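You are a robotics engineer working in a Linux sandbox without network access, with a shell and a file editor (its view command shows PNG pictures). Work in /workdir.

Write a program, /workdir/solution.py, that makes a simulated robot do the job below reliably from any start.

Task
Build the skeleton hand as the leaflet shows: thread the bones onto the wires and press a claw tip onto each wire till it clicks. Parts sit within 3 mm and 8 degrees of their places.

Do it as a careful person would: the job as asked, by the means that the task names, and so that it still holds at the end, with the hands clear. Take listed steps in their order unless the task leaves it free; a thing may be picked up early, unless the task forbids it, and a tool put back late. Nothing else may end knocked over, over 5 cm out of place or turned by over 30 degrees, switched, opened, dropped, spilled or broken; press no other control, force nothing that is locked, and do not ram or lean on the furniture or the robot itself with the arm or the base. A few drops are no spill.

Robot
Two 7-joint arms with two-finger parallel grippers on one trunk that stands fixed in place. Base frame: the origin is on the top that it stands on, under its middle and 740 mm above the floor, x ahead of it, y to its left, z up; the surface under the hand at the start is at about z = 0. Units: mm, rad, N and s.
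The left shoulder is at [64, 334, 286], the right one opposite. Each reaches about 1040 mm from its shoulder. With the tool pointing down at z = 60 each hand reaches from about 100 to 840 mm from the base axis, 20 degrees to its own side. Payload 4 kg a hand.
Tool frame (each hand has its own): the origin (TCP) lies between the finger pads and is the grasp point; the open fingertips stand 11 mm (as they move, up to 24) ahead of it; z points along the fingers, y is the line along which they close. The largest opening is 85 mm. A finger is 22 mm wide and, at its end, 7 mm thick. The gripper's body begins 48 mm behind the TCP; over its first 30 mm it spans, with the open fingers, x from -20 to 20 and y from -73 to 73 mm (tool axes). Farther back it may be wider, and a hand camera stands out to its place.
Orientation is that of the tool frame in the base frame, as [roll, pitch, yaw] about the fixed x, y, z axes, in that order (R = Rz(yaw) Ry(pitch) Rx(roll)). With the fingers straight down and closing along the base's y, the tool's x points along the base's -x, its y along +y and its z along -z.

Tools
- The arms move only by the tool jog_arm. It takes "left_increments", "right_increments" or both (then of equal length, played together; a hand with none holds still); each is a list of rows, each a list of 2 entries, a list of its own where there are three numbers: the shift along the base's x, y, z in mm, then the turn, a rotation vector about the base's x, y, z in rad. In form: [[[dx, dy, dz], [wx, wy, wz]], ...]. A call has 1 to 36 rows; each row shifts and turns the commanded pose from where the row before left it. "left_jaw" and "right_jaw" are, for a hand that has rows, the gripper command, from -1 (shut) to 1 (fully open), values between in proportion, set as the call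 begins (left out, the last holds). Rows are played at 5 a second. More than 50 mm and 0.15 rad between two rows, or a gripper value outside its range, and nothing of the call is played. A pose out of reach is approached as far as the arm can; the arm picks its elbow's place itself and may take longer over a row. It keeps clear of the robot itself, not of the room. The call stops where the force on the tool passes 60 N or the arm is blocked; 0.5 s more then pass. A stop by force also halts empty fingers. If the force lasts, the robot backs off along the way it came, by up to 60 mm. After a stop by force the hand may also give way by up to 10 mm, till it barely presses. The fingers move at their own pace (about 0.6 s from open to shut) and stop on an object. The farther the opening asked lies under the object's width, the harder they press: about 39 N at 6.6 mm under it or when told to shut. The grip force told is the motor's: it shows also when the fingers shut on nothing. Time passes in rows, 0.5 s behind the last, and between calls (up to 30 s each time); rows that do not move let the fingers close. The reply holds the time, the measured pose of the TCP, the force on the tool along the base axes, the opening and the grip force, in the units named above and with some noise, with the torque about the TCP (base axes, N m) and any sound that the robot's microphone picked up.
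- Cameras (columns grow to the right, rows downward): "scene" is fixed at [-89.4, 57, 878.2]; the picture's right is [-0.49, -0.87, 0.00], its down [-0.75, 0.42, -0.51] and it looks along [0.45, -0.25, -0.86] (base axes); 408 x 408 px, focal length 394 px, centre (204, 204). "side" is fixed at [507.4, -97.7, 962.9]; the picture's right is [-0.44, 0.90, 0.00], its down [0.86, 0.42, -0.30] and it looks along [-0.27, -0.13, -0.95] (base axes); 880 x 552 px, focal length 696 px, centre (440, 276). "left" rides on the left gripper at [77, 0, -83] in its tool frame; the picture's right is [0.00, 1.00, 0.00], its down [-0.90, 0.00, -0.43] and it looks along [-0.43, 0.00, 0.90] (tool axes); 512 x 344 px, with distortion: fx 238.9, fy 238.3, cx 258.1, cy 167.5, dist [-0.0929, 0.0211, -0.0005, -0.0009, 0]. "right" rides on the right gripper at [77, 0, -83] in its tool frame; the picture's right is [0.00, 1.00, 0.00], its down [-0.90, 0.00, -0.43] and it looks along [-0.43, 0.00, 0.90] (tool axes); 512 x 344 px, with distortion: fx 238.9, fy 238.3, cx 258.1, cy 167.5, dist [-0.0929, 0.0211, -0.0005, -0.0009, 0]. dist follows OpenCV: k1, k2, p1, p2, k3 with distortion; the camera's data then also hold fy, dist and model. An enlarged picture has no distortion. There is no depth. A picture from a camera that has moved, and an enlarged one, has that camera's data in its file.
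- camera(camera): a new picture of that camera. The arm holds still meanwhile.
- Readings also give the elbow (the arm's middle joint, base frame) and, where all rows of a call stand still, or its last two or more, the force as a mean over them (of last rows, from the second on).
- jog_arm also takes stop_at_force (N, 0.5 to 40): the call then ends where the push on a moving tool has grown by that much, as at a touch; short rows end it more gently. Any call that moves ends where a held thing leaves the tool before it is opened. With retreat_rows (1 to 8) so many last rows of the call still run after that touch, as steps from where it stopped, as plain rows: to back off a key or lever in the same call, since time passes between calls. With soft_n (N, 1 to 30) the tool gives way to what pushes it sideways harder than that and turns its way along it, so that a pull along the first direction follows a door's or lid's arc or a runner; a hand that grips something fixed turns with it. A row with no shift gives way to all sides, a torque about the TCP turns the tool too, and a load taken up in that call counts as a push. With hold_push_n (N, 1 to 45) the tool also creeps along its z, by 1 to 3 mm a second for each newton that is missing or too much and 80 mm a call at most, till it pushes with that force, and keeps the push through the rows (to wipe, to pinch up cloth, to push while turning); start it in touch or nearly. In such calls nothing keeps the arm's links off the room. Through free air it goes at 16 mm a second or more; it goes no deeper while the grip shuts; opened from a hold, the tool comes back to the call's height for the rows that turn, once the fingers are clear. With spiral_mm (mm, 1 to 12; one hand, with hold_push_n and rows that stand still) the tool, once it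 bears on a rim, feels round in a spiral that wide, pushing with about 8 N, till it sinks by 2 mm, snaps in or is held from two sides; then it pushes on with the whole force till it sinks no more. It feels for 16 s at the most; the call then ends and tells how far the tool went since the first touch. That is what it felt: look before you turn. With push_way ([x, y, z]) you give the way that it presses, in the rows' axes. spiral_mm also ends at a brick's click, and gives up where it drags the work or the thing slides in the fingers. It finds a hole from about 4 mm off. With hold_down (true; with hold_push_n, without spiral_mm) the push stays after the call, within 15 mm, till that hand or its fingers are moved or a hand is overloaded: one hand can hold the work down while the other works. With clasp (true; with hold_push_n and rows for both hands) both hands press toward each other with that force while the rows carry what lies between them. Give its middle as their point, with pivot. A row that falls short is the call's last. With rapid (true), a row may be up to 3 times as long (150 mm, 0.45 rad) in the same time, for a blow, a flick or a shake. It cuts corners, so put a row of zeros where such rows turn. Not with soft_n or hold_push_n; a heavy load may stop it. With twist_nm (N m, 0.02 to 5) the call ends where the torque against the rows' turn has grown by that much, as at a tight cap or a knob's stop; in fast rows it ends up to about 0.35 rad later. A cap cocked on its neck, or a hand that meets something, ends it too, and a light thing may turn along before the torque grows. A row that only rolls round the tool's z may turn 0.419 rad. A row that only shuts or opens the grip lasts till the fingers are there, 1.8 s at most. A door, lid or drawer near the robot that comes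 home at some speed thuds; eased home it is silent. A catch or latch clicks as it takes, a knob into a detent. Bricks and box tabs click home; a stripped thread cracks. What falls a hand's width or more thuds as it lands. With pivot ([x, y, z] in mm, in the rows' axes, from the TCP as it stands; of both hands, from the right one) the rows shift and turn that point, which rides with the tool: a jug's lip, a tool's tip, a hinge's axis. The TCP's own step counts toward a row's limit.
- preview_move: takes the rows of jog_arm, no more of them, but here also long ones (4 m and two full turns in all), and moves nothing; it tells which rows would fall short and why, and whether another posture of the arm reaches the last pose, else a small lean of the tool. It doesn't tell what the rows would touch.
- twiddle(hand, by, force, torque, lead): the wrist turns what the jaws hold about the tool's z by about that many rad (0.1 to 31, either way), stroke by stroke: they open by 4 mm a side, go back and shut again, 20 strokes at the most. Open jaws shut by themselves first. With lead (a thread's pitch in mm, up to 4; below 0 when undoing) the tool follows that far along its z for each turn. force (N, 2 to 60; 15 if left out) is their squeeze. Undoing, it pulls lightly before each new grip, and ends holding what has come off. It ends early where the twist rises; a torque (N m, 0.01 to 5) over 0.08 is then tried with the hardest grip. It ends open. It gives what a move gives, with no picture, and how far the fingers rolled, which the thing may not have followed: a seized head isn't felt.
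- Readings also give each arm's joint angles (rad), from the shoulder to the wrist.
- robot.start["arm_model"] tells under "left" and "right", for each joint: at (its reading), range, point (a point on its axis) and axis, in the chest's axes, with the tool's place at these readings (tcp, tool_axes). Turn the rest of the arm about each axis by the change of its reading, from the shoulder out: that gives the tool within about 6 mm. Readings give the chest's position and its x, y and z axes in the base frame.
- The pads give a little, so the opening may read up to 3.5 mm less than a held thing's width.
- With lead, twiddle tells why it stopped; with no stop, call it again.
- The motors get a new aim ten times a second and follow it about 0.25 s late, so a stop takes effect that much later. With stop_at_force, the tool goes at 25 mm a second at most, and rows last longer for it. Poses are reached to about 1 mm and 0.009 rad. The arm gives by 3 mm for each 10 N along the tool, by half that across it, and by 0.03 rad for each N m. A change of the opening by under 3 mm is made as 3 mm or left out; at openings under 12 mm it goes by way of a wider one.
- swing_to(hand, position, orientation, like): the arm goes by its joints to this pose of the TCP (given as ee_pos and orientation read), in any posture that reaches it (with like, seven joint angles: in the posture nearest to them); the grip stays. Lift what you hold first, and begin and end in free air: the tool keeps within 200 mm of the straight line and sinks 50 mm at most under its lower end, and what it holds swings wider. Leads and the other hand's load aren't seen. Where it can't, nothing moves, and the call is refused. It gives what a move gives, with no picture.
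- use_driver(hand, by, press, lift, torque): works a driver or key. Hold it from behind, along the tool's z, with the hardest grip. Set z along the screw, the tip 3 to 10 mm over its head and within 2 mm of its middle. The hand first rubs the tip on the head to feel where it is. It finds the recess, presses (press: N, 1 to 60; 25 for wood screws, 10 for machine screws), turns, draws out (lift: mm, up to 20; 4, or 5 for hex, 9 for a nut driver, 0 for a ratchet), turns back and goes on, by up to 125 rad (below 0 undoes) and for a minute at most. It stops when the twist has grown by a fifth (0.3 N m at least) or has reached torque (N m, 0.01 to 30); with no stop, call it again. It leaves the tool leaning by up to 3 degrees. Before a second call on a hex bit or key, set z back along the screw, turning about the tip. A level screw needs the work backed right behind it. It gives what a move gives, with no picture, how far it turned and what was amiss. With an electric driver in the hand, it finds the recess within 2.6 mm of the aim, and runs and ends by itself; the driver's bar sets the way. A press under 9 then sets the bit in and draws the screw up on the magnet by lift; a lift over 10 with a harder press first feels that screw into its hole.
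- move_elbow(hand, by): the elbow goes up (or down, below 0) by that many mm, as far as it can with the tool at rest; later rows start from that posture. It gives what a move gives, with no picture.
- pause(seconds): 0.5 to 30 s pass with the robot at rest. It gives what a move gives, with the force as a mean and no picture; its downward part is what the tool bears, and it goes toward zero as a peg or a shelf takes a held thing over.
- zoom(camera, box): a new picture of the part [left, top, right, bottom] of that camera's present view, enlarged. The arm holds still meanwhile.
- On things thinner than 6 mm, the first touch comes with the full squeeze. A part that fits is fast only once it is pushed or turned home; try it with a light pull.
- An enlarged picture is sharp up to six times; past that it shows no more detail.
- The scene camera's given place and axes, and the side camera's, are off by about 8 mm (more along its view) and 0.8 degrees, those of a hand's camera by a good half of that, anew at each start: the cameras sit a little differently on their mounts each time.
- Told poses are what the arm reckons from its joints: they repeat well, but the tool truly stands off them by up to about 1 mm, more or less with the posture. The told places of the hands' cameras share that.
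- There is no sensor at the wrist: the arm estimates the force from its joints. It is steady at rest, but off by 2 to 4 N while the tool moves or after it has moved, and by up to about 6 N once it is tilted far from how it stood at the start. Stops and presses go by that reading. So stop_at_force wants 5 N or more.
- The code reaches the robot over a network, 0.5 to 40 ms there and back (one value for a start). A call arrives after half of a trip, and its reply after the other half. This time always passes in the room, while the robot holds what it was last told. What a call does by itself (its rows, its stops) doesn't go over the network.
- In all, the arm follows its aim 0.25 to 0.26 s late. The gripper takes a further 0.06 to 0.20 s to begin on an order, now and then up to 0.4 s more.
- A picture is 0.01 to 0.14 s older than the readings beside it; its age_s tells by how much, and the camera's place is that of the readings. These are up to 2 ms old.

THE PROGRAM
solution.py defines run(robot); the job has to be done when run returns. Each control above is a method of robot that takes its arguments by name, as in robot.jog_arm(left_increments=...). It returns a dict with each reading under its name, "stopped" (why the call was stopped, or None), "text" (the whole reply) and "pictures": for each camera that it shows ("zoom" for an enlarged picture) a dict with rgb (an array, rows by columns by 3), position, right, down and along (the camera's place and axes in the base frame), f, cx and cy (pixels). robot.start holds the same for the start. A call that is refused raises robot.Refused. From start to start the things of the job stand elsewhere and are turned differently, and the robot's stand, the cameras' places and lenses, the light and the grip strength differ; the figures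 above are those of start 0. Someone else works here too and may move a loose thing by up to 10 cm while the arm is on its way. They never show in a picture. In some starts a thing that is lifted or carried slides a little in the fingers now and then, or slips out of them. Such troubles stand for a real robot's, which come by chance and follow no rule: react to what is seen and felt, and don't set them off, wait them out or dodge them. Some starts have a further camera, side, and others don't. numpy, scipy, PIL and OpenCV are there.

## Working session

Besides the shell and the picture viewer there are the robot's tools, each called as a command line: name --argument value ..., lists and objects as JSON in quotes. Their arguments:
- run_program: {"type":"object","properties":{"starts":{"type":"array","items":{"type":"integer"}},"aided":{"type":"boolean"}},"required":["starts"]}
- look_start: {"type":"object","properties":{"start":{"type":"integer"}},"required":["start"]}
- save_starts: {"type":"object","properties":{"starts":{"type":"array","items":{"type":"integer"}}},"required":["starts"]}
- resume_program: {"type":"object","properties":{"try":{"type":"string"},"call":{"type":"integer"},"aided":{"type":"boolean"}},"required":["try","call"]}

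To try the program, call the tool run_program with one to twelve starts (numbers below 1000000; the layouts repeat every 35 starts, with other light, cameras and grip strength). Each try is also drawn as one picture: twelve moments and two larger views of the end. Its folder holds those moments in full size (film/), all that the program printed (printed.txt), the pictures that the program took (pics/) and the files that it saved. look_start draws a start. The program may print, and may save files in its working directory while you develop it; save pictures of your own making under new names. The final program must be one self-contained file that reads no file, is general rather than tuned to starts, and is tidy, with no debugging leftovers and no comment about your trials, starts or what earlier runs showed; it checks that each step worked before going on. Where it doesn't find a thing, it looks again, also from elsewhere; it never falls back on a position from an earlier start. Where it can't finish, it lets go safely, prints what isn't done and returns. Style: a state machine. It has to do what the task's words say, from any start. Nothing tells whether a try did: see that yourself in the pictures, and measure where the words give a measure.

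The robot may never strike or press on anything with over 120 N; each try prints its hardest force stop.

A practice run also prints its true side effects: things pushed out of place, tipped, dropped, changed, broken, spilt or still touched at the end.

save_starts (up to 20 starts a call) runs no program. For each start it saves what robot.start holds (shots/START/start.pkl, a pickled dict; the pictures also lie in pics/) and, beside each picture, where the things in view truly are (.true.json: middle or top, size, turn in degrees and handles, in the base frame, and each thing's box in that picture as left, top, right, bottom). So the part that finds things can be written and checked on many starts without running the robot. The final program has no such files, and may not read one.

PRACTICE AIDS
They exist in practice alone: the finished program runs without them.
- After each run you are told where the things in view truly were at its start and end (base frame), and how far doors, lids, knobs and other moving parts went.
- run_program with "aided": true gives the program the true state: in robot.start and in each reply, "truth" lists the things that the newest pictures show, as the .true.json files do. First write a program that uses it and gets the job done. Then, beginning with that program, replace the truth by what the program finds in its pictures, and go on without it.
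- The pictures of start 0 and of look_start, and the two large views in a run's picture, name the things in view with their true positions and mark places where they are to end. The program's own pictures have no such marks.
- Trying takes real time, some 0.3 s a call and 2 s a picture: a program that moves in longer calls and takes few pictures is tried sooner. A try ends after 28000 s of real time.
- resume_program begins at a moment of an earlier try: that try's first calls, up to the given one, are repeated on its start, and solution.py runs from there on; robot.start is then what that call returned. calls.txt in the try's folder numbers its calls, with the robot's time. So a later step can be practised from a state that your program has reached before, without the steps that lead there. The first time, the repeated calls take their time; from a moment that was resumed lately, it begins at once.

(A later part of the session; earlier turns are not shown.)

View /workdir/v/a.png

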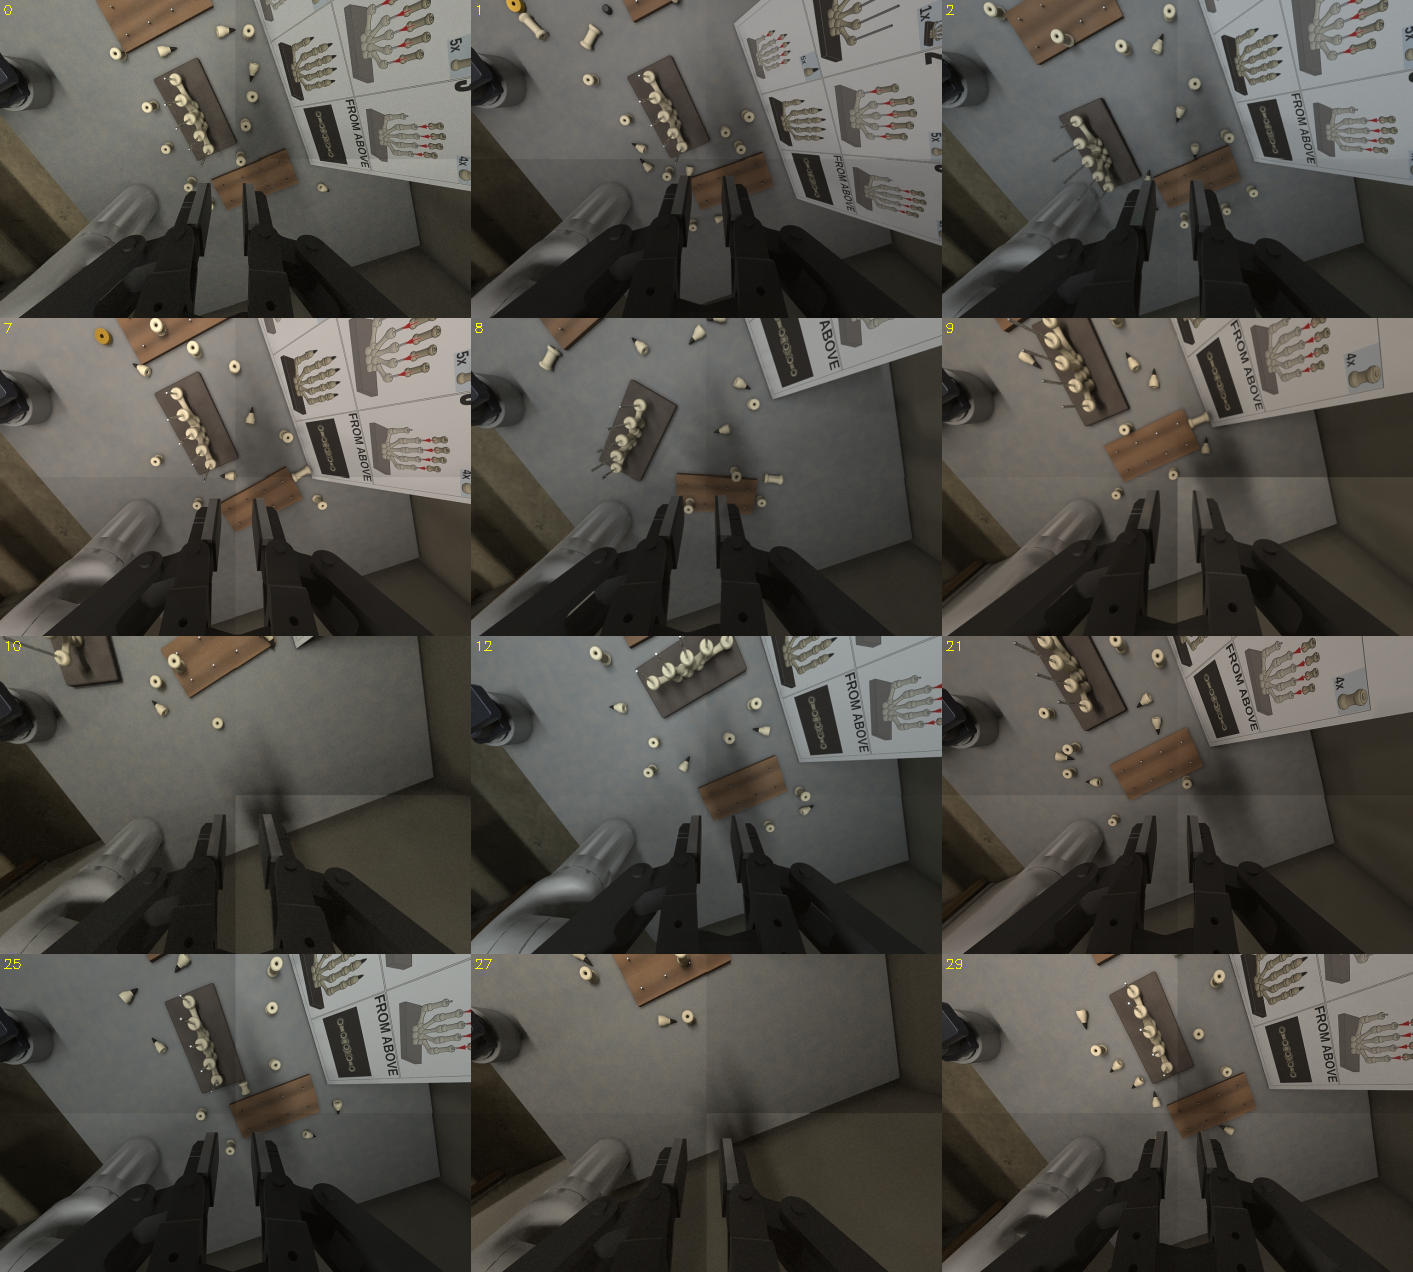

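```bash
cd /workdir; ls; ls src dev runs; cat build.sh; cat src/a_geometry.py
```

```text
build.sh
c0.npy
dev
mont.py
pics
runs
shots
solution.py
src
start0
summ.py
t.py
v
dev:
__pycache__
ba.py
kin.py
lib.py
mock.py
t_survey.py
util.py

runs:
003_start0
004_start0
005_start8
006_start0
007_start0
008_start0
009_start0
010_start0
011_start0
012_start0
016_start0
016_start1
016_start10
016_start12
016_start2
016_start21
016_start25
016_start27
016_start29
016_start7
016_start8
016_start9

src:
a_geometry.py
b_room.py
c_driver.py
#!/bin/bash
# usage: build.sh [tail.py]  -> solution.py
cd /workdir; cat src/[a-z]_*.py $1 > solution.py
"""Builds the skeleton hand: threads the bones onto the wires and clicks a claw onto each.

Lengths are in mm and angles in rad; places are in the base frame unless said otherwise.
"""
import cv2
import numpy as np
from scipy.optimize import least_squares
from scipy.spatial.transform import Rotation

HANDS = ("right", "left")
UP = np.array([0.0, 0.0, 1.0])


# ------------------------------------------------------------------ geometry

def unit(v):
    return v / np.maximum(np.linalg.norm(v, axis=-1, keepdims=True), 1e-9)


def dot(a, b):
    return (a * b).sum(-1)


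def wrap(angle):
    return (angle + np.pi) % (2 * np.pi) - np.pi


def heading(azimuth, elevation=0.0):
    azimuth, elevation = np.broadcast_arrays(azimuth, elevation)
    level = np.cos(elevation)
    return np.stack([level * np.cos(azimuth), level * np.sin(azimuth), np.sin(elevation)], -1)


def turn(rotation_vector):
    return Rotation.from_rotvec(rotation_vector).as_matrix()


def turn_between(start, end):
    return Rotation.from_matrix(end @ np.swapaxes(start, -1, -2)).as_rotvec()


def tool_axes(yaw, tilt=0.0):
    """The tool pointing down, closing level across `yaw`, its back leaning toward `yaw` by `tilt`."""
    yaw, tilt = np.broadcast_arrays(yaw, tilt)
    return np.stack([-heading(yaw, -tilt), heading(yaw + np.pi / 2), -heading(yaw, np.pi / 2 - tilt)], -1)


def circle(count):
    return np.arange(count) * 2 * np.pi / count


def segment_distance(points, a, b):
    share = np.clip(dot(points - a, b - a) / dot(b - a, b - a), 0, 1)
    return np.linalg.norm(points - a - share[..., None] * (b - a), axis=-1)


def lattice(*axes):
    return np.stack(np.meshgrid(*axes, indexing="ij"), -1).reshape(-1, len(axes))


def disc(radius):
    size = 2 * int(np.ceil(radius)) + 1
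    return cv2.getStructuringElement(cv2.MORPH_ELLIPSE, (size, size))


# ------------------------------------------------------------------ the robot's body

CAMERA_PLACE = np.array([77.0, 0.0, -83.0])
PAD_HALF_WIDTH = 11.0
PAD_LENGTH = 37.5
LINK_RADIUS = 50.0
PARKED = np.array([0.8, 0.0, 0.0, 0.6, 0.0, 0.6, 0.0])
TRUNK = [((0, 0, 0), (0, 0, 60), 55), ((55, 0, 95), (-90, 0, 95), 32),
         ((10, 0, 100), (-160, 0, 850), 28), ((-130, -60, 900), (-130, 60, 900), 85)]
HAND_BALLS = np.array([(0, 0, 0, 30), (0, 32, -65, 38), (0, -32, -65, 38), (-20, 0, -105, 42), (83, 0, -102, 24),
                       (50, 18, -160, 34), (50, -18, -160, 34), (0, 0, -160, 46), (0, 0, -230, 48),
                       (0, 0, -310, 55)], float)


def fingertip(opening):
    """How far the fingertips stand ahead of the TCP."""
    return np.sqrt(57.5 ** 2 - (opening / 2 - 5.4) ** 2) - 33.0


def finger_boxes(opening):
    """The two fingers as boxes (least corner, greatest corner) in the tool frame."""
    tip, half = fingertip(opening), opening / 2
    boxes = []
    for width, thickness, back, front in ((PAD_HALF_WIDTH, 7.5, 8, 0), (PAD_HALF_WIDTH, 14, PAD_LENGTH, 8),
                                          (13.5, 25, 46, 30), (19.5, 33, 66, 44)):
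        boxes.append(((-width, half, tip - back), (width, half + thickness, tip - front)))
        boxes.append(((-width, -half - thickness, tip - back), (width, -half, tip - front)))
    return np.array(boxes)


BODY_BOXES = np.array([((-20, -68, -95), (20, 68, -48)), ((-56, -17, -122), (-30, 17, -87)),
                       ((38, -16, -121), (102, 16, -83)), ((0, -46, -175), (80, 46, -145))], float)


def box_skin(low, high, step):
    points = lattice(*[np.linspace(a, b, int(np.ceil((b - a) / step)) + 1) for a, b in zip(low, high)])
    return points[(np.isclose(points, low) | np.isclose(points, high)).any(1)]


def finger_skin(opening):
    boxes = finger_boxes(opening)
    return np.vstack([box_skin(*box, 5.5) for box in boxes[:4]] + [box_skin(*box, 10) for box in boxes[4:]])


BODY_SKIN = np.vstack([box_skin(*box, 17) for box in BODY_BOXES]
                      + [(38 if z > -130 else 46) * heading(circle(14)) + z * UP for z in range(-80, -260, -22)])


class Arm:
    """The kinematics of one arm."""

    def __init__(self, name, start):
        model = start["arm_model"][name]
        axes, chest = np.array(start["chest axes"]).T, np.array(start["chest position"])
        self.name = name
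        self.rest = np.array(model["at"])
        self.low, self.high = np.array(model["range"]).T
        self.points = np.array(model["point"]) @ axes.T + chest
        self.axes = unit(np.array(model["axis"]) @ axes.T)
        self.tcp = axes @ model["tcp"] + chest
        self.tool = Rotation.from_matrix(axes @ np.array(model["tool_axes"]).T).as_matrix()
        tcp, tool, points, axes = (x[0] for x in self.forward(np.zeros(7)))
        self.upright_tool = tool
        self.signs = np.sign(axes[:, 1] + axes[:, 2])
        self.shoulder = np.r_[points[0, :2], points[1, 2]]
        self.upper, self.fore = points[3, 2] - points[1, 2], points[5, 2] - points[3, 2]
        self.hand_length, self.offset = tcp[2] - points[5, 2], points[5, 1] - points[0, 1]

    def forward(self, q):
        """TCP, tool axes, joint places and joint axes for each row of joint angles."""
        q = np.atleast_2d(q)
        rotation, shift = np.tile(np.eye(3), (len(q), 1, 1)), np.zeros((len(q), 3))
        points, axes = np.empty((2, len(q), 7, 3))
        for j in range(7):
            points[:, j], axes[:, j] = rotation @ self.points[j] + shift, rotation @ self.axes[j]
            rotation = rotation @ turn((q[:, j, None] - self.rest[j]) * self.axes[j])
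            shift = points[:, j] - rotation @ self.points[j]
        return rotation @ self.tcp + shift, rotation @ self.tool, points, axes

    def inverse(self, tcp, tool):
        """Elbow-up joint angles for each pose, and how far they stay from limits and singular postures."""
        x, y, z = (tcp - self.hand_length * tool[:, :, 2] - self.shoulder).T
        out = np.sqrt(np.maximum(x * x + y * y - self.offset ** 2, 1))
        q1 = np.arctan2(y, x) - np.arctan2(self.offset, out)
        cosine = (out * out + z * z - self.upper ** 2 - self.fore ** 2) / (2 * self.upper * self.fore)
        q4 = np.arccos(np.clip(cosine, -1, 1))
        q2 = np.arctan2(out, z) - np.arctan2(self.fore * np.sin(q4), self.upper + self.fore * np.cos(q4))
        forearm = turn(q1[:, None] * UP) @ turn((q2 + q4)[:, None] * [0, 1, 0])
        wrist = np.swapaxes(forearm, 1, 2) @ tool @ self.upright_tool.T
        q5 = np.arctan2(wrist[:, 1, 2], wrist[:, 0, 2])
        q6 = np.arccos(np.clip(wrist[:, 2, 2], -1, 1))
        q7 = np.arctan2(wrist[:, 2, 1], -wrist[:, 2, 0])
        slack = np.min([2.3 - abs(q1), 2.0 - abs(q2), 2 * (2.45 - q4), q4 - 0.4, 2.3 - abs(q5), q6 - 0.2, 1.95 - q6,
                        2.75 - abs(q7), (out - 120) / 200], axis=0)
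        return np.c_[q1, q2, 0 * q1, q4, q5, q6, q7] * self.signs, slack

    def follow(self, q, tcp, tool):
        """The joint angles nearest to q that reach the pose, or None."""
        for _ in range(15):
            place, axes, points, joints = (x[0] for x in self.forward(q))
            error = np.r_[(tcp - place) / 300, turn_between(axes, tool)]
            if np.linalg.norm(error) < 0.002:
                return q
            jacobian = np.c_[np.cross(joints, place - points) / 300, joints].T
            step = jacobian.T @ np.linalg.solve(jacobian @ jacobian.T + 1e-3 * np.eye(6), error)
            q = np.clip(q + step * min(1, 0.3 / abs(step).max()), self.low + 0.02, self.high - 0.02)
        return None

    def capsules(self, q):
        """The arm as (end, end, radius)."""
        tcp, tool, points, _ = (x[0] for x in self.forward(q))
        camera = tcp + tool @ (60, 0, -130)
        return [(self.shoulder * (1, 1, 0), self.shoulder, LINK_RADIUS), (self.shoulder, points[3], LINK_RADIUS + 5),
                (points[3], points[5], LINK_RADIUS), (points[5], tcp - 110 * tool[:, 2], LINK_RADIUS),
                (tcp - 60 * tool[:, 2], tcp - 20 * tool[:, 2], 65), (camera, camera + 1, 55)]
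```

```bash
cd /workdir; cat src/b_room.py src/c_driver.py
```

```text
# ------------------------------------------------------------------ room to move

CELL = 2.0
MAP_CORNER = np.array([-500.0, -900.0])
MAP_SHAPE = (652, 900)
MAP_X, MAP_Y = np.meshgrid(*[MAP_CORNER[i] + CELL * (np.arange(MAP_SHAPE[i]) + 0.5) for i in (0, 1)], indexing="ij")


def cells(points, cell=CELL):
    index = ((points[..., :2] - MAP_CORNER) / cell).astype(int)
    return tuple(np.clip(index[..., i], 0, int(MAP_SHAPE[i] * CELL / cell) - 1) for i in (0, 1))


def raise_disc(heights, centre, radius, top):
    low, high = cells(np.asarray(centre)[:2] - radius), cells(np.asarray(centre)[:2] + radius)
    window = slice(low[0], high[0] + 1), slice(low[1], high[1] + 1)
    inside = np.hypot(MAP_X[window] - centre[0], MAP_Y[window] - centre[1]) <= radius
    heights[window] = np.where(inside, np.maximum(heights[window], top), heights[window])


class Room:
    """What one arm has to keep clear of: a height map, the walls ahead and to the right, and the rest of the robot."""

    def __init__(self, arm, heights, walls, capsules):
        self.arm, self.heights, self.walls = arm, heights, walls
        self.capsules = [(np.array(a, float), np.array(b, float), r) for a, b, r in capsules + TRUNK]
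        self.layers = {}

    def layer(self, reach):
        """The height map widened by `reach`, with its cell size."""
        if reach not in self.layers:
            pool = 4 if reach > 30 else 1
            heights = self.heights.reshape(MAP_SHAPE[0] // pool, pool, -1, pool).max((1, 3))
            self.layers[reach] = cv2.dilate(heights, disc(reach / CELL / pool)), CELL * pool
        return self.layers[reach]

    def above(self, points, reach):
        heights, cell = self.layer(reach)
        return (points[..., 2] - heights[cells(points, cell)]).min(-1)

    def gaps(self, q, opening, spare=0, load=None):
        """At each posture: the hand's gap over the map (`spare` more kept all round) and the least other gap."""
        tcp, tool, joints, _ = self.arm.forward(q)

        def placed(points):
            return tcp[:, None] + points @ np.swapaxes(tool, 1, 2)

        fingers = finger_skin(opening) if load is None else np.vstack([finger_skin(opening), load])
        hand = np.minimum(self.above(placed(fingers), 2 + spare) - 1, self.above(placed(BODY_SKIN), 8 + spare) - 5)
        elbow, wrist = joints[:, 3, None], joints[:, 5, None]
        forearm = elbow + np.linspace(0, 1, 6)[:, None] * (wrist - elbow)
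        balls = np.concatenate([placed(HAND_BALLS[:, :3]), forearm], 1)
        radii = np.r_[HAND_BALLS[:, 3], np.full(6, LINK_RADIUS)]
        own = segment_distance(balls[:, :len(HAND_BALLS) - 1], self.arm.shoulder, elbow) - HAND_BALLS[:-1, 3]
        others = [self.above(balls[:, -8:], 64) - 65, own.min(1) - LINK_RADIUS - 12,
                  (self.walls[0] - balls[..., 0] - radii).min(1) - 15, (balls[..., 1] - self.walls[1] - radii).min(1) - 15]
        others += [(segment_distance(balls, a, b) - radii).min(1) - radius - 12 for a, b, radius in self.capsules]
        return hand - 0.6 * spare, np.min(others, axis=0)

    def ease(self, tcp, tool, opening, rise=0.0, spare=0):
        """How well each pose can be taken, coming straight down from `rise` above it; below zero if it can't."""
        tcp, tool = np.reshape(tcp, (-1, 3)), np.reshape(tool, (-1, 3, 3))
        tcp, tool = tcp + 0 * tool[:, 0], tool + 0 * tcp[:, None]
        (low, slack), (high, high_slack) = self.arm.inverse(tcp, tool), self.arm.inverse(tcp + rise * UP, tool)
        slack = np.min([slack, high_slack, 1.5 - abs(high - low).max(1)], axis=0)
        for q in (low, high) if rise else (low,):
            open_ = np.flatnonzero(slack > 0)
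            for chunk in (open_[i:i + 400] for i in range(0, len(open_), 400)):
                slack[chunk[np.minimum(*self.gaps(q[chunk], opening, spare)) < 0]] = -1
        return slack


# ------------------------------------------------------------------ moving the arms

ROW_SHIFT, ROW_TURN, MOST_ROWS = 47.0, 0.142, 36
TRAVEL_SPARE = 24
STILL = [[0.0, 0.0, 0.0], [0.0, 0.0, 0.0]]


class Trouble(Exception):
    """A step went otherwise than planned."""


class Driver:
    """Moves the arms and keeps their latest readings."""

    def __init__(self, robot):
        self.robot, self.state = robot, robot.start
        self.arms = {hand: Arm(hand, robot.start) for hand in HANDS}
        self.heard = ""

    def pose(self, hand):
        return (np.array(self.state[hand + "_ee_pos"], float),
                Rotation.from_euler("xyz", self.state[hand + "_orientation"]).as_matrix())

    def joints(self, hand):
        return np.array(self.state[hand + "_joint angles"], float)

    def opening(self, hand):
        return float(self.state[hand + "_gripper_width"])

    def push(self, hand):
        return float(self.state[hand + "_wrist_force"][2])

    def is_at(self, hand, tcp, tool, within=6.0):
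        place, axes = self.pose(hand)
        return np.linalg.norm(place - tcp) < within and np.linalg.norm(turn_between(axes, tool)) < within / 120

    def note(self, reply):
        """Takes over the readings of a move; tells whether it ended at a touch that was asked for."""
        self.state = reply
        self.heard += " ".join(line for line in reply["text"].splitlines() if line.startswith("heard"))
        stop = reply["stopped"]
        if stop and "as was asked" not in stop:
            raise Trouble(stop)
        return bool(stop)

    def play(self, hand, rows, opening=None, **options):
        if opening is not None:
            options[hand + "_jaw"] = float(np.clip(opening / 42.5 - 1, -1, 1))
        for part in np.array_split(np.array(rows, float), -(-len(rows) // MOST_ROWS)):
            if self.note(self.robot.jog_arm(**{hand + "_increments": part.tolist()}, **options)):
                return True
        return False

    def jaws(self, hand, opening):
        self.play(hand, [STILL], opening)
        return self.opening(hand)

    def line(self, hand, tcp, tool=None, step=ROW_SHIFT, **options):
        """Goes straight to a pose; tells whether a touch ended the move."""
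        place, axes = self.pose(hand)
        shift, twist = tcp - place, np.zeros(3) if tool is None else turn_between(axes, tool)
        count = int(max(np.linalg.norm(shift) / step, np.linalg.norm(twist) / ROW_TURN)) + 1
        return self.play(hand, [[shift / count, twist / count]] * count, **options)

    def lift(self, hand, by, **options):
        return self.line(hand, self.pose(hand)[0] + by * UP, **options)

    def settle(self, hand, tcp, tool):
        """Trims the pose until its reading agrees closely."""
        for _ in range(3):
            if self.is_at(hand, tcp, tool, 0.6):
                break
            self.line(hand, tcp, tool)

    def swing(self, hand, q):
        tcp, tool = (x[0] for x in self.arms[hand].forward(q)[:2])
        try:
            self.note(self.robot.swing_to(hand=hand, position=tcp.tolist(), like=q.tolist(),
                                          orientation=Rotation.from_matrix(tool).as_euler("xyz").tolist()))
        except self.robot.Refused:
            pass

    @staticmethod
    def climb(arm, q, height, level):
        """Postures that lead from q straight up to a height, with the tool set upright on the way if `level`."""
        tcp, tool = (x[0] for x in arm.forward(q)[:2])
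        rise = max(0.0, height - tcp[2])
        twist = turn_between(tool, tool_axes(np.arctan2(-tool[0, 1], tool[1, 1]))) * level
        postures = [q]
        for share in np.linspace(0, 1, 2 + int(rise / 60 + np.linalg.norm(twist) / 0.3))[1:]:
            postures.append(arm.follow(postures[-1], tcp + share * rise * UP, turn(share * twist) @ tool))
            if postures[-1] is None:
                return None
        return postures

    @staticmethod
    def dense(postures):
        steps = [np.linspace(a, b, 2 + int(abs(b - a).max() / 0.025))[1:] for a, b in zip(postures, postures[1:])]
        return np.vstack([postures[:1]] + steps)

    def route(self, room, goal, opening, load):
        """The legs up, over and down to a posture that keep clear of the room, or None."""
        arm, start = room.arm, self.joints(room.arm.name)

        def is_clear(leg, spare):
            hand, others = room.gaps(leg, opening, spare, load)
            return hand.min() >= (0 if spare else min(hand[0] - 1, 0)) and others.min() >= least

        def way_up(q, height):
            for level in (0, 1):
                postures = self.climb(arm, q, height, level)
                if postures and is_clear(self.dense(postures), 0) and is_clear(postures[-1], TRAVEL_SPARE):
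                    return self.dense(postures)
            return None

        least = min(0, room.gaps(np.array([start, goal]), opening)[1].min()) - 8
        ends = []
        for height in (0, 170, 230, 280, 340, 400):
            up, down = way_up(start, height), way_up(goal, height)
            if up is not None and down is not None:
                ends.append((up, down))
                over = self.dense([up[-1], down[-1]])
                if is_clear(over, TRAVEL_SPARE):
                    return up, over, down[::-1]
        for up, down in ends:
            for azimuth in (0.4, -0.4, 0.9, -0.9, 0.0):
                home = np.array([azimuth, 0.05, 0, 1.65, 0, 1.4]) * arm.signs[:6]
                over = self.dense([up[-1], np.r_[home, up[-1, 6]], np.r_[home, down[-1, 6]], down[-1]])
                if is_clear(over, TRAVEL_SPARE):
                    return up, over, down[::-1]
        return None

    def leg_rows(self, hand, leg):
        tcp, tool = self.arms[hand].forward(leg)[:2]
        effort = np.maximum(np.linalg.norm(np.diff(tcp, axis=0), axis=1) / ROW_SHIFT,
                            np.linalg.norm(turn_between(tool[:-1], tool[1:]), axis=1) / ROW_TURN)
        spent = np.r_[0, np.cumsum(effort)]
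        if spent[-1] < 0.02:
            return []
        marks = np.linspace(0, spent[-1], 2 + int(spent[-1]))
        tcp, tool = self.arms[hand].forward(np.array([np.interp(marks, spent, joint) for joint in leg.T]).T)[:2]
        return list(np.stack([np.diff(tcp, axis=0), turn_between(tool[:-1], tool[1:])], 1)) + [STILL]

    def go(self, room, goal, opening=None, load=None):
        """Brings the arm to a posture by a clear route."""
        hand = room.arm.name
        tcp, tool, joints, _ = (x[0] for x in room.arm.forward(goal))
        for attempt in range(3):
            legs = self.route(room, goal, max(opening or 0, self.opening(hand)), load)
            if legs is None:
                raise Trouble("there is no clear way for the arm")
            up, over, down = (self.leg_rows(hand, leg) for leg in legs)
            if attempt == 0:
                self.play(hand, (up + over + down)[:-1] or [STILL], opening)
            else:
                self.play(hand, up or [STILL])
                self.swing(hand, legs[1][-1])
                if self.is_at(hand, *(x[0] for x in room.arm.forward(legs[1][-1])[:2]), 12):
                    self.play(hand, down or [STILL])
            elbow = room.arm.forward(self.joints(hand))[2][0, 3]
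            if self.is_at(hand, tcp, tool, 10) and (attempt or np.linalg.norm(elbow - joints[3]) < 130):
                return
        raise Trouble("the arm does not get there")

    def travel(self, room, tcp, tool, opening=None, load=None):
        self.go(room, room.arm.inverse(tcp[None], tool[None])[0][0], opening, load)
```

```bash
cd /workdir; cat dev/t_survey.py dev/mock.py dev/ba.py dev/util.py mont.py summ.py
```

```text
import pickle, time
TILES = ([0, 0, 256, 172], [256, 0, 512, 172], [0, 172, 256, 344], [256, 172, 512, 344])
SURVEY = [(350, -260, 350, 1.9, 0.2), (300, -80, 370, 1.9, 0.5), (330, -80, 350, 3.1, -0.05), (410, -200, 360, 3.1, 0.35),
          (360, -240, 350, -2.0, 0.1), (330, -40, 360, -1.2, 0.3), (340, -150, 380, -0.3, 0.0), (380, -230, 370, -0.9, 0.45)]
def run(robot):
    F = open('log.txt', 'w'); P = lambda *a: print(*a, file=F, flush=True)
    d = Driver(robot); log = []
    H = np.where(MAP_X > 370, 275, 200).astype(np.float32)
    for a in d.arms.values(): raise_disc(H, a.shoulder, 48, 345)
    def room(h):
        o = HANDS[1 - HANDS.index(h)]; return Room(d.arms[h], H, (590, -415), d.arms[o].capsules(d.joints(o)))
    def say(t, h): P(t, h, d.state['time'], d.state[h + '_ee_pos'], np.round(d.joints(h), 2), d.state[h + '_elbow'], [l for l in d.state['text'].split('\n') if not l.startswith(('left', 'right', 'time', 'chest', 'truth'))])
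    for h in HANDS: x, y, z = d.pose(h)[0]; d.line(h, np.array([min(x, 420), y, max(z, 360)])); say('up', h)
    try: d.go(room('left'), PARKED * d.arms['left'].signs, 20); say('park', 'left')
    except Trouble as ex: print('TROUBLE', ex)
    for h in HANDS:
        s = 1 if h == 'right' else -1
        for x, y, z, yaw, tilt in SURVEY:
            p = np.array([x, s * y + (0 if s > 0 else 60), z], float); R = tool_axes(s * yaw, tilt); r = room(h)
            e = r.ease(p, R, 20)[0]
            if e < 0: print('skip', h, p); continue
            q = d.arms[h].inverse(p[None], R[None])[0][0]; t = time.time()
            try: d.travel(r, p, R, 20)
            except Trouble as ex: print('TROUBLE', h, p, ex); continue
            P('  want', q.round(2), 'e %.2f' % e, 'real %.1f' % (time.time() - t)); say('at', h)
            pics = []
            for b in TILES:
                rp = robot.zoom(camera=h, box=b); pics.append(rp['pictures']['zoom'])
            log.append(dict(hand=h, pics=pics, state={k: v for k, v in d.state.items() if k not in ('pictures', 'text')}))
        for w in (60, 20):
            d.jaws(h, w); rp = robot.zoom(camera=h, box=[150, 150, 362, 292])
            log.append(dict(hand=h, finger=True, pics=[rp['pictures']['zoom']], state={k: v for k, v in d.state.items() if k not in ('pictures', 'text')}))
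        t = time.time()
        try: d.go(room(h), PARKED * d.arms[h].signs)
        except Trouble as ex: print('TROUBLE', ex)
        say('park %.1f' % (time.time() - t), h)
    pickle.dump(dict(log=log, start=robot.start), open('log.pkl', 'wb'))
import pickle, numpy as np
from scipy.spatial.transform import Rotation
def load(tail=None):
    import glob; g={}
    src=''.join(open(f).read() for f in sorted(glob.glob('/workdir/src/[a-z]_*.py')))+(open(tail).read() if tail else '')
    open('/tmp/sol_dev.py','w').write(src)
    import importlib.util; sp=importlib.util.spec_from_file_location('sol_dev','/tmp/sol_dev.py'); m=importlib.util.module_from_spec(sp); import sys; sys.modules['sol_dev']=m; sp.loader.exec_module(m); return m
class Mock:
    class Refused(Exception): pass
    def __init__(s,m,start):
        s.m=m; s.start=pickle.load(open(f'/workdir/shots/{start}/start.pkl','rb')); s.st=dict(s.start); s.arms={h:m.Arm(h,s.start) for h in m.HANDS}; s.st['stopped']=None
    def put(s,h,q):
        p,R,P,_=(x[0] for x in s.arms[h].forward(q)); s.st=dict(s.st); s.st.update({h+'_joint angles':q,h+'_ee_pos':p,h+'_orientation':Rotation.from_matrix(R).as_euler('xyz'),h+'_elbow':P[3]})
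    def jog_arm(s,**k):
        for h in s.arms:
            if h+'_increments' in k:
                q=np.array(s.st[h+'_joint angles']); p,R=(x[0] for x in s.arms[h].forward(q)[:2])
                for d,w in k[h+'_increments']:
                    assert np.linalg.norm(d)<=50 and np.linalg.norm(w)<=.15
                    p=p+d; R=s.m.turn(w)@R; n=s.arms[h].follow(q,p,R); s.st['time']+=.2
                    if n is None: print('short'); break
                    q=n
                s.put(h,q); s.st['time']+=.5
                if h+'_jaw' in k: s.st[h+'_gripper_width']=(k[h+'_jaw']+1)*42.5
        return s.st
    def swing_to(s,hand,like,**k): s.put(hand,np.array(like)); s.st['time']+=4; return s.st
    def zoom(s,**k): return dict(pictures=dict(zoom=None))
from util import *
from scipy.optimize import least_squares
sift=cv2.SIFT_create(contrastThreshold=0.02)
def feats(pics):
    D=[];O=[];Rs=[];X=[]
    for p in pics:
        g=cv2.cvtColor(p['rgb'],cv2.COLOR_RGB2GRAY); g=cv2.convertScaleAbs(g,alpha=120/np.median(g))
        k,d=sift.detectAndCompute(g,None)
        if d is None: continue
        u=np.array([q.pt for q in k])+0.5-0.25
        if 'dist' in p: x=cv2.undistortPoints(u[:,None],np.array([[p['f'],0,p['cx']],[0,p['fy'],p['cy']],[0,0,1]]),np.array(p['dist']))[:,0]
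        else: x=(u-[p['cx'],p['cy']])/p['f']
        x=np.c_[x,np.ones(len(x))]; X.append(x/np.linalg.norm(x,axis=1,keepdims=True)); D.append(d); O.append(np.tile(p['position'],(len(x),1))); Rs.append(np.tile(camR(p),(len(x),1,1)))
    return [np.concatenate(a) for a in (D,X,O,Rs)]
def rays(c,X,O,Rs):
    return O+Rs@c[:3],np.einsum('nij,nj->ni',Rs,X@Rot.from_rotvec(c[3:]/500).as_matrix().T)
def cross(oa,da,ob,db):
    n=np.cross(da,db); s=np.linalg.norm(n,axis=1); n=n/s[:,None]; b=ob-oa
    ta=np.einsum('ni,ni->n',np.cross(b,db),n)/s; tb=np.einsum('ni,ni->n',np.cross(b,da),n)/s
    return np.einsum('ni,ni->n',b,n),ta,tb,s,oa+da*ta[:,None]
def calib(views,verbose=True):
    F=[feats(v) for v in views]; A=[[],[],[]];B=[[],[],[]]; bf=cv2.BFMatcher(); ids=[]
    for i in range(len(F)):
        for j in range(i):
            m=[(a.queryIdx,a.trainIdx) for a,b in bf.knnMatch(F[i][0],F[j][0],k=2) if a.distance<0.75*b.distance]
            if not m: continue
            m=np.array(m); a=[x[m[:,0]] for x in F[i][1:]]; b=[x[m[:,1]] for x in F[j][1:]]
            miss,ta,tb,s,P=cross(*rays(np.zeros(6),*a),*rays(np.zeros(6),*b))
            ok=(np.abs(miss)<15)&(ta>80)&(tb>80)&(ta<900)&(s>.08)&(P[:,2]>-25)&(P[:,2]<280)
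            for k in range(3): A[k].append(a[k][ok]); B[k].append(b[k][ok])
            ids+= [(i,j)]*ok.sum()
    A=[np.concatenate(a) for a in A];B=[np.concatenate(a) for a in B]; ids=np.array(ids)
    _,inv,cnt=np.unique(ids,axis=0,return_inverse=True,return_counts=True); wt=np.minimum(1,40/cnt[inv])**.5
    def res(c):
        miss,ta,tb,s,P=cross(*rays(c,*A),*rays(c,*B)); return miss*600/(ta+tb)
    c=np.zeros(6)
    for sc in (3,1,.5):
        for _ in range(3):
            w=wt/np.sqrt(1+(res(c)/sc)**2)
            r=least_squares(lambda c:np.r_[res(c)*w,c/4],c); c=r.x
    e=res(c); P=cross(*rays(c,*A),*rays(c,*B))[4]
    if verbose: print(len(e),(np.abs(e)<1).sum(),'med %.2f'%np.median(np.abs(e)),c.round(2),np.sqrt(np.diag(np.linalg.inv(r.jac.T@r.jac))).round(2))
    return c,P[np.abs(e)<1]
def fix(p,c):
    q=dict(p); R=camR(p); q['position']=p['position']+R@c[:3]; R=R@Rot.from_rotvec(c[3:]/500).as_matrix(); q['right'],q['down'],q['along']=R.T; return q
import numpy as np, cv2, pickle
from scipy.spatial.transform import Rotation as Rot
def camR(p): return np.array([p['right'],p['down'],p['along']]).T
def project(p,X):
    x=(np.atleast_2d(X)-p['position'])@camR(p); u=x[:,:2]/x[:,2:]
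    if 'dist' in p:
        k=p['dist']; r2=(u**2).sum(1,keepdims=True); u=u*(1+k[0]*r2+k[1]*r2*r2)
    return u*[p['f'],p.get('fy',p['f'])]+[p['cx'],p['cy']]
def rectify(p,o,ex,ey,w,h,s):
    gx,gy=np.meshgrid(np.arange(w*s)/s,np.arange(h*s)/s)
    X=np.array(o,float)+gx.reshape(-1,1)*np.array(ex)+gy.reshape(-1,1)*np.array(ey)
    u=project(p,X).reshape(gx.shape+(2,)).astype(np.float32)-0.5
    return cv2.remap(p['rgb'][:,:,::-1].copy(),u[...,0],u[...,1],cv2.INTER_CUBIC)
def grid(im,x0,y0,s,step,sy=1):
    im=im.copy(); h,w=im.shape[:2]; o=im.copy()
    for k in range(int(np.ceil(x0/step)),int((x0+w/s)/step)+1):
        x=int(round((k*step-x0)*s)); cv2.line(o,(x,0),(x,h),(0,255,0),1); cv2.putText(im,str(k*step),(x+2,10),0,.35,(0,255,255),1);cv2.putText(o,str(k*step),(x+2,10),0,.35,(0,255,255),1)
    for k in range(-100,100):
        y=int(round((k*step-y0)*s*sy))
        if 0<=y<h: cv2.line(o,(0,y),(w,y),(0,255,0),1); cv2.putText(im,str(k*step),(2,y-2),0,.35,(0,255,255),1);cv2.putText(o,str(k*step),(2,y-2),0,.35,(0,255,255),1)
    return cv2.addWeighted(im,.8,o,.2,0)
import sys,cv2,numpy as np
def mont(files,out,cols=2,scale=1.0,labels=None):
    ims=[]
    for i,f in enumerate(files):
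        im=cv2.imread(f) if isinstance(f,str) else f
        if scale!=1: im=cv2.resize(im,None,fx=scale,fy=scale,interpolation=cv2.INTER_AREA if scale<1 else cv2.INTER_CUBIC)
        im=im.copy()
        cv2.putText(im,(labels[i] if labels else (f.split('/')[-1] if isinstance(f,str) else str(i))),(3,14),0,0.45,(0,255,255),1)
        ims.append(im)
    h=max(i.shape[0] for i in ims);w=max(i.shape[1] for i in ims)
    rows=(len(ims)+cols-1)//cols
    M=np.zeros((rows*h,cols*w,3),np.uint8)
    for k,im in enumerate(ims): M[k//cols*h:k//cols*h+im.shape[0],k%cols*w:k%cols*w+im.shape[1]]=im
    cv2.imwrite(out,M)
if __name__=='__main__':
    mont(sys.argv[4:],sys.argv[1],int(sys.argv[2]),float(sys.argv[3]))
import pickle,json,glob,numpy as np
for s in range(35):
    d=pickle.load(open(f'shots/{s}/start.pkl','rb'))
    th={}
    for f in glob.glob(f'shots/{s}/pics/*.true.json'):
        for t in json.load(open(f))['things']:
            th[(t['name'],tuple(t['centre']))]=t
    print('==',s,list(d['pictures']),d['left_ee_pos'],d['right_ee_pos'],d['chest position'])
    from collections import Counter
    print('  ',dict(Counter(k[0] for k in th)))
    for k,t in th.items():
        if k[0] not in('long finger bone','short finger bone','claw tip'): print('   ',k,t['size'],t['yaw'],t['tilt'],t['foot_top_z'],[x for x in t if x not in('name','centre','size','yaw','tilt','foot_top_z','box')])
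    for n in ('long finger bone','short finger bone','claw tip'):
        print('    ',n[:5],[(int(t['centre'][0]),int(t['centre'][1]),int(t['centre'][2]),t['tilt']) for k,t in th.items() if k[0]==n], set(tuple(t['size']) for k,t in th.items() if k[0]==n))
```

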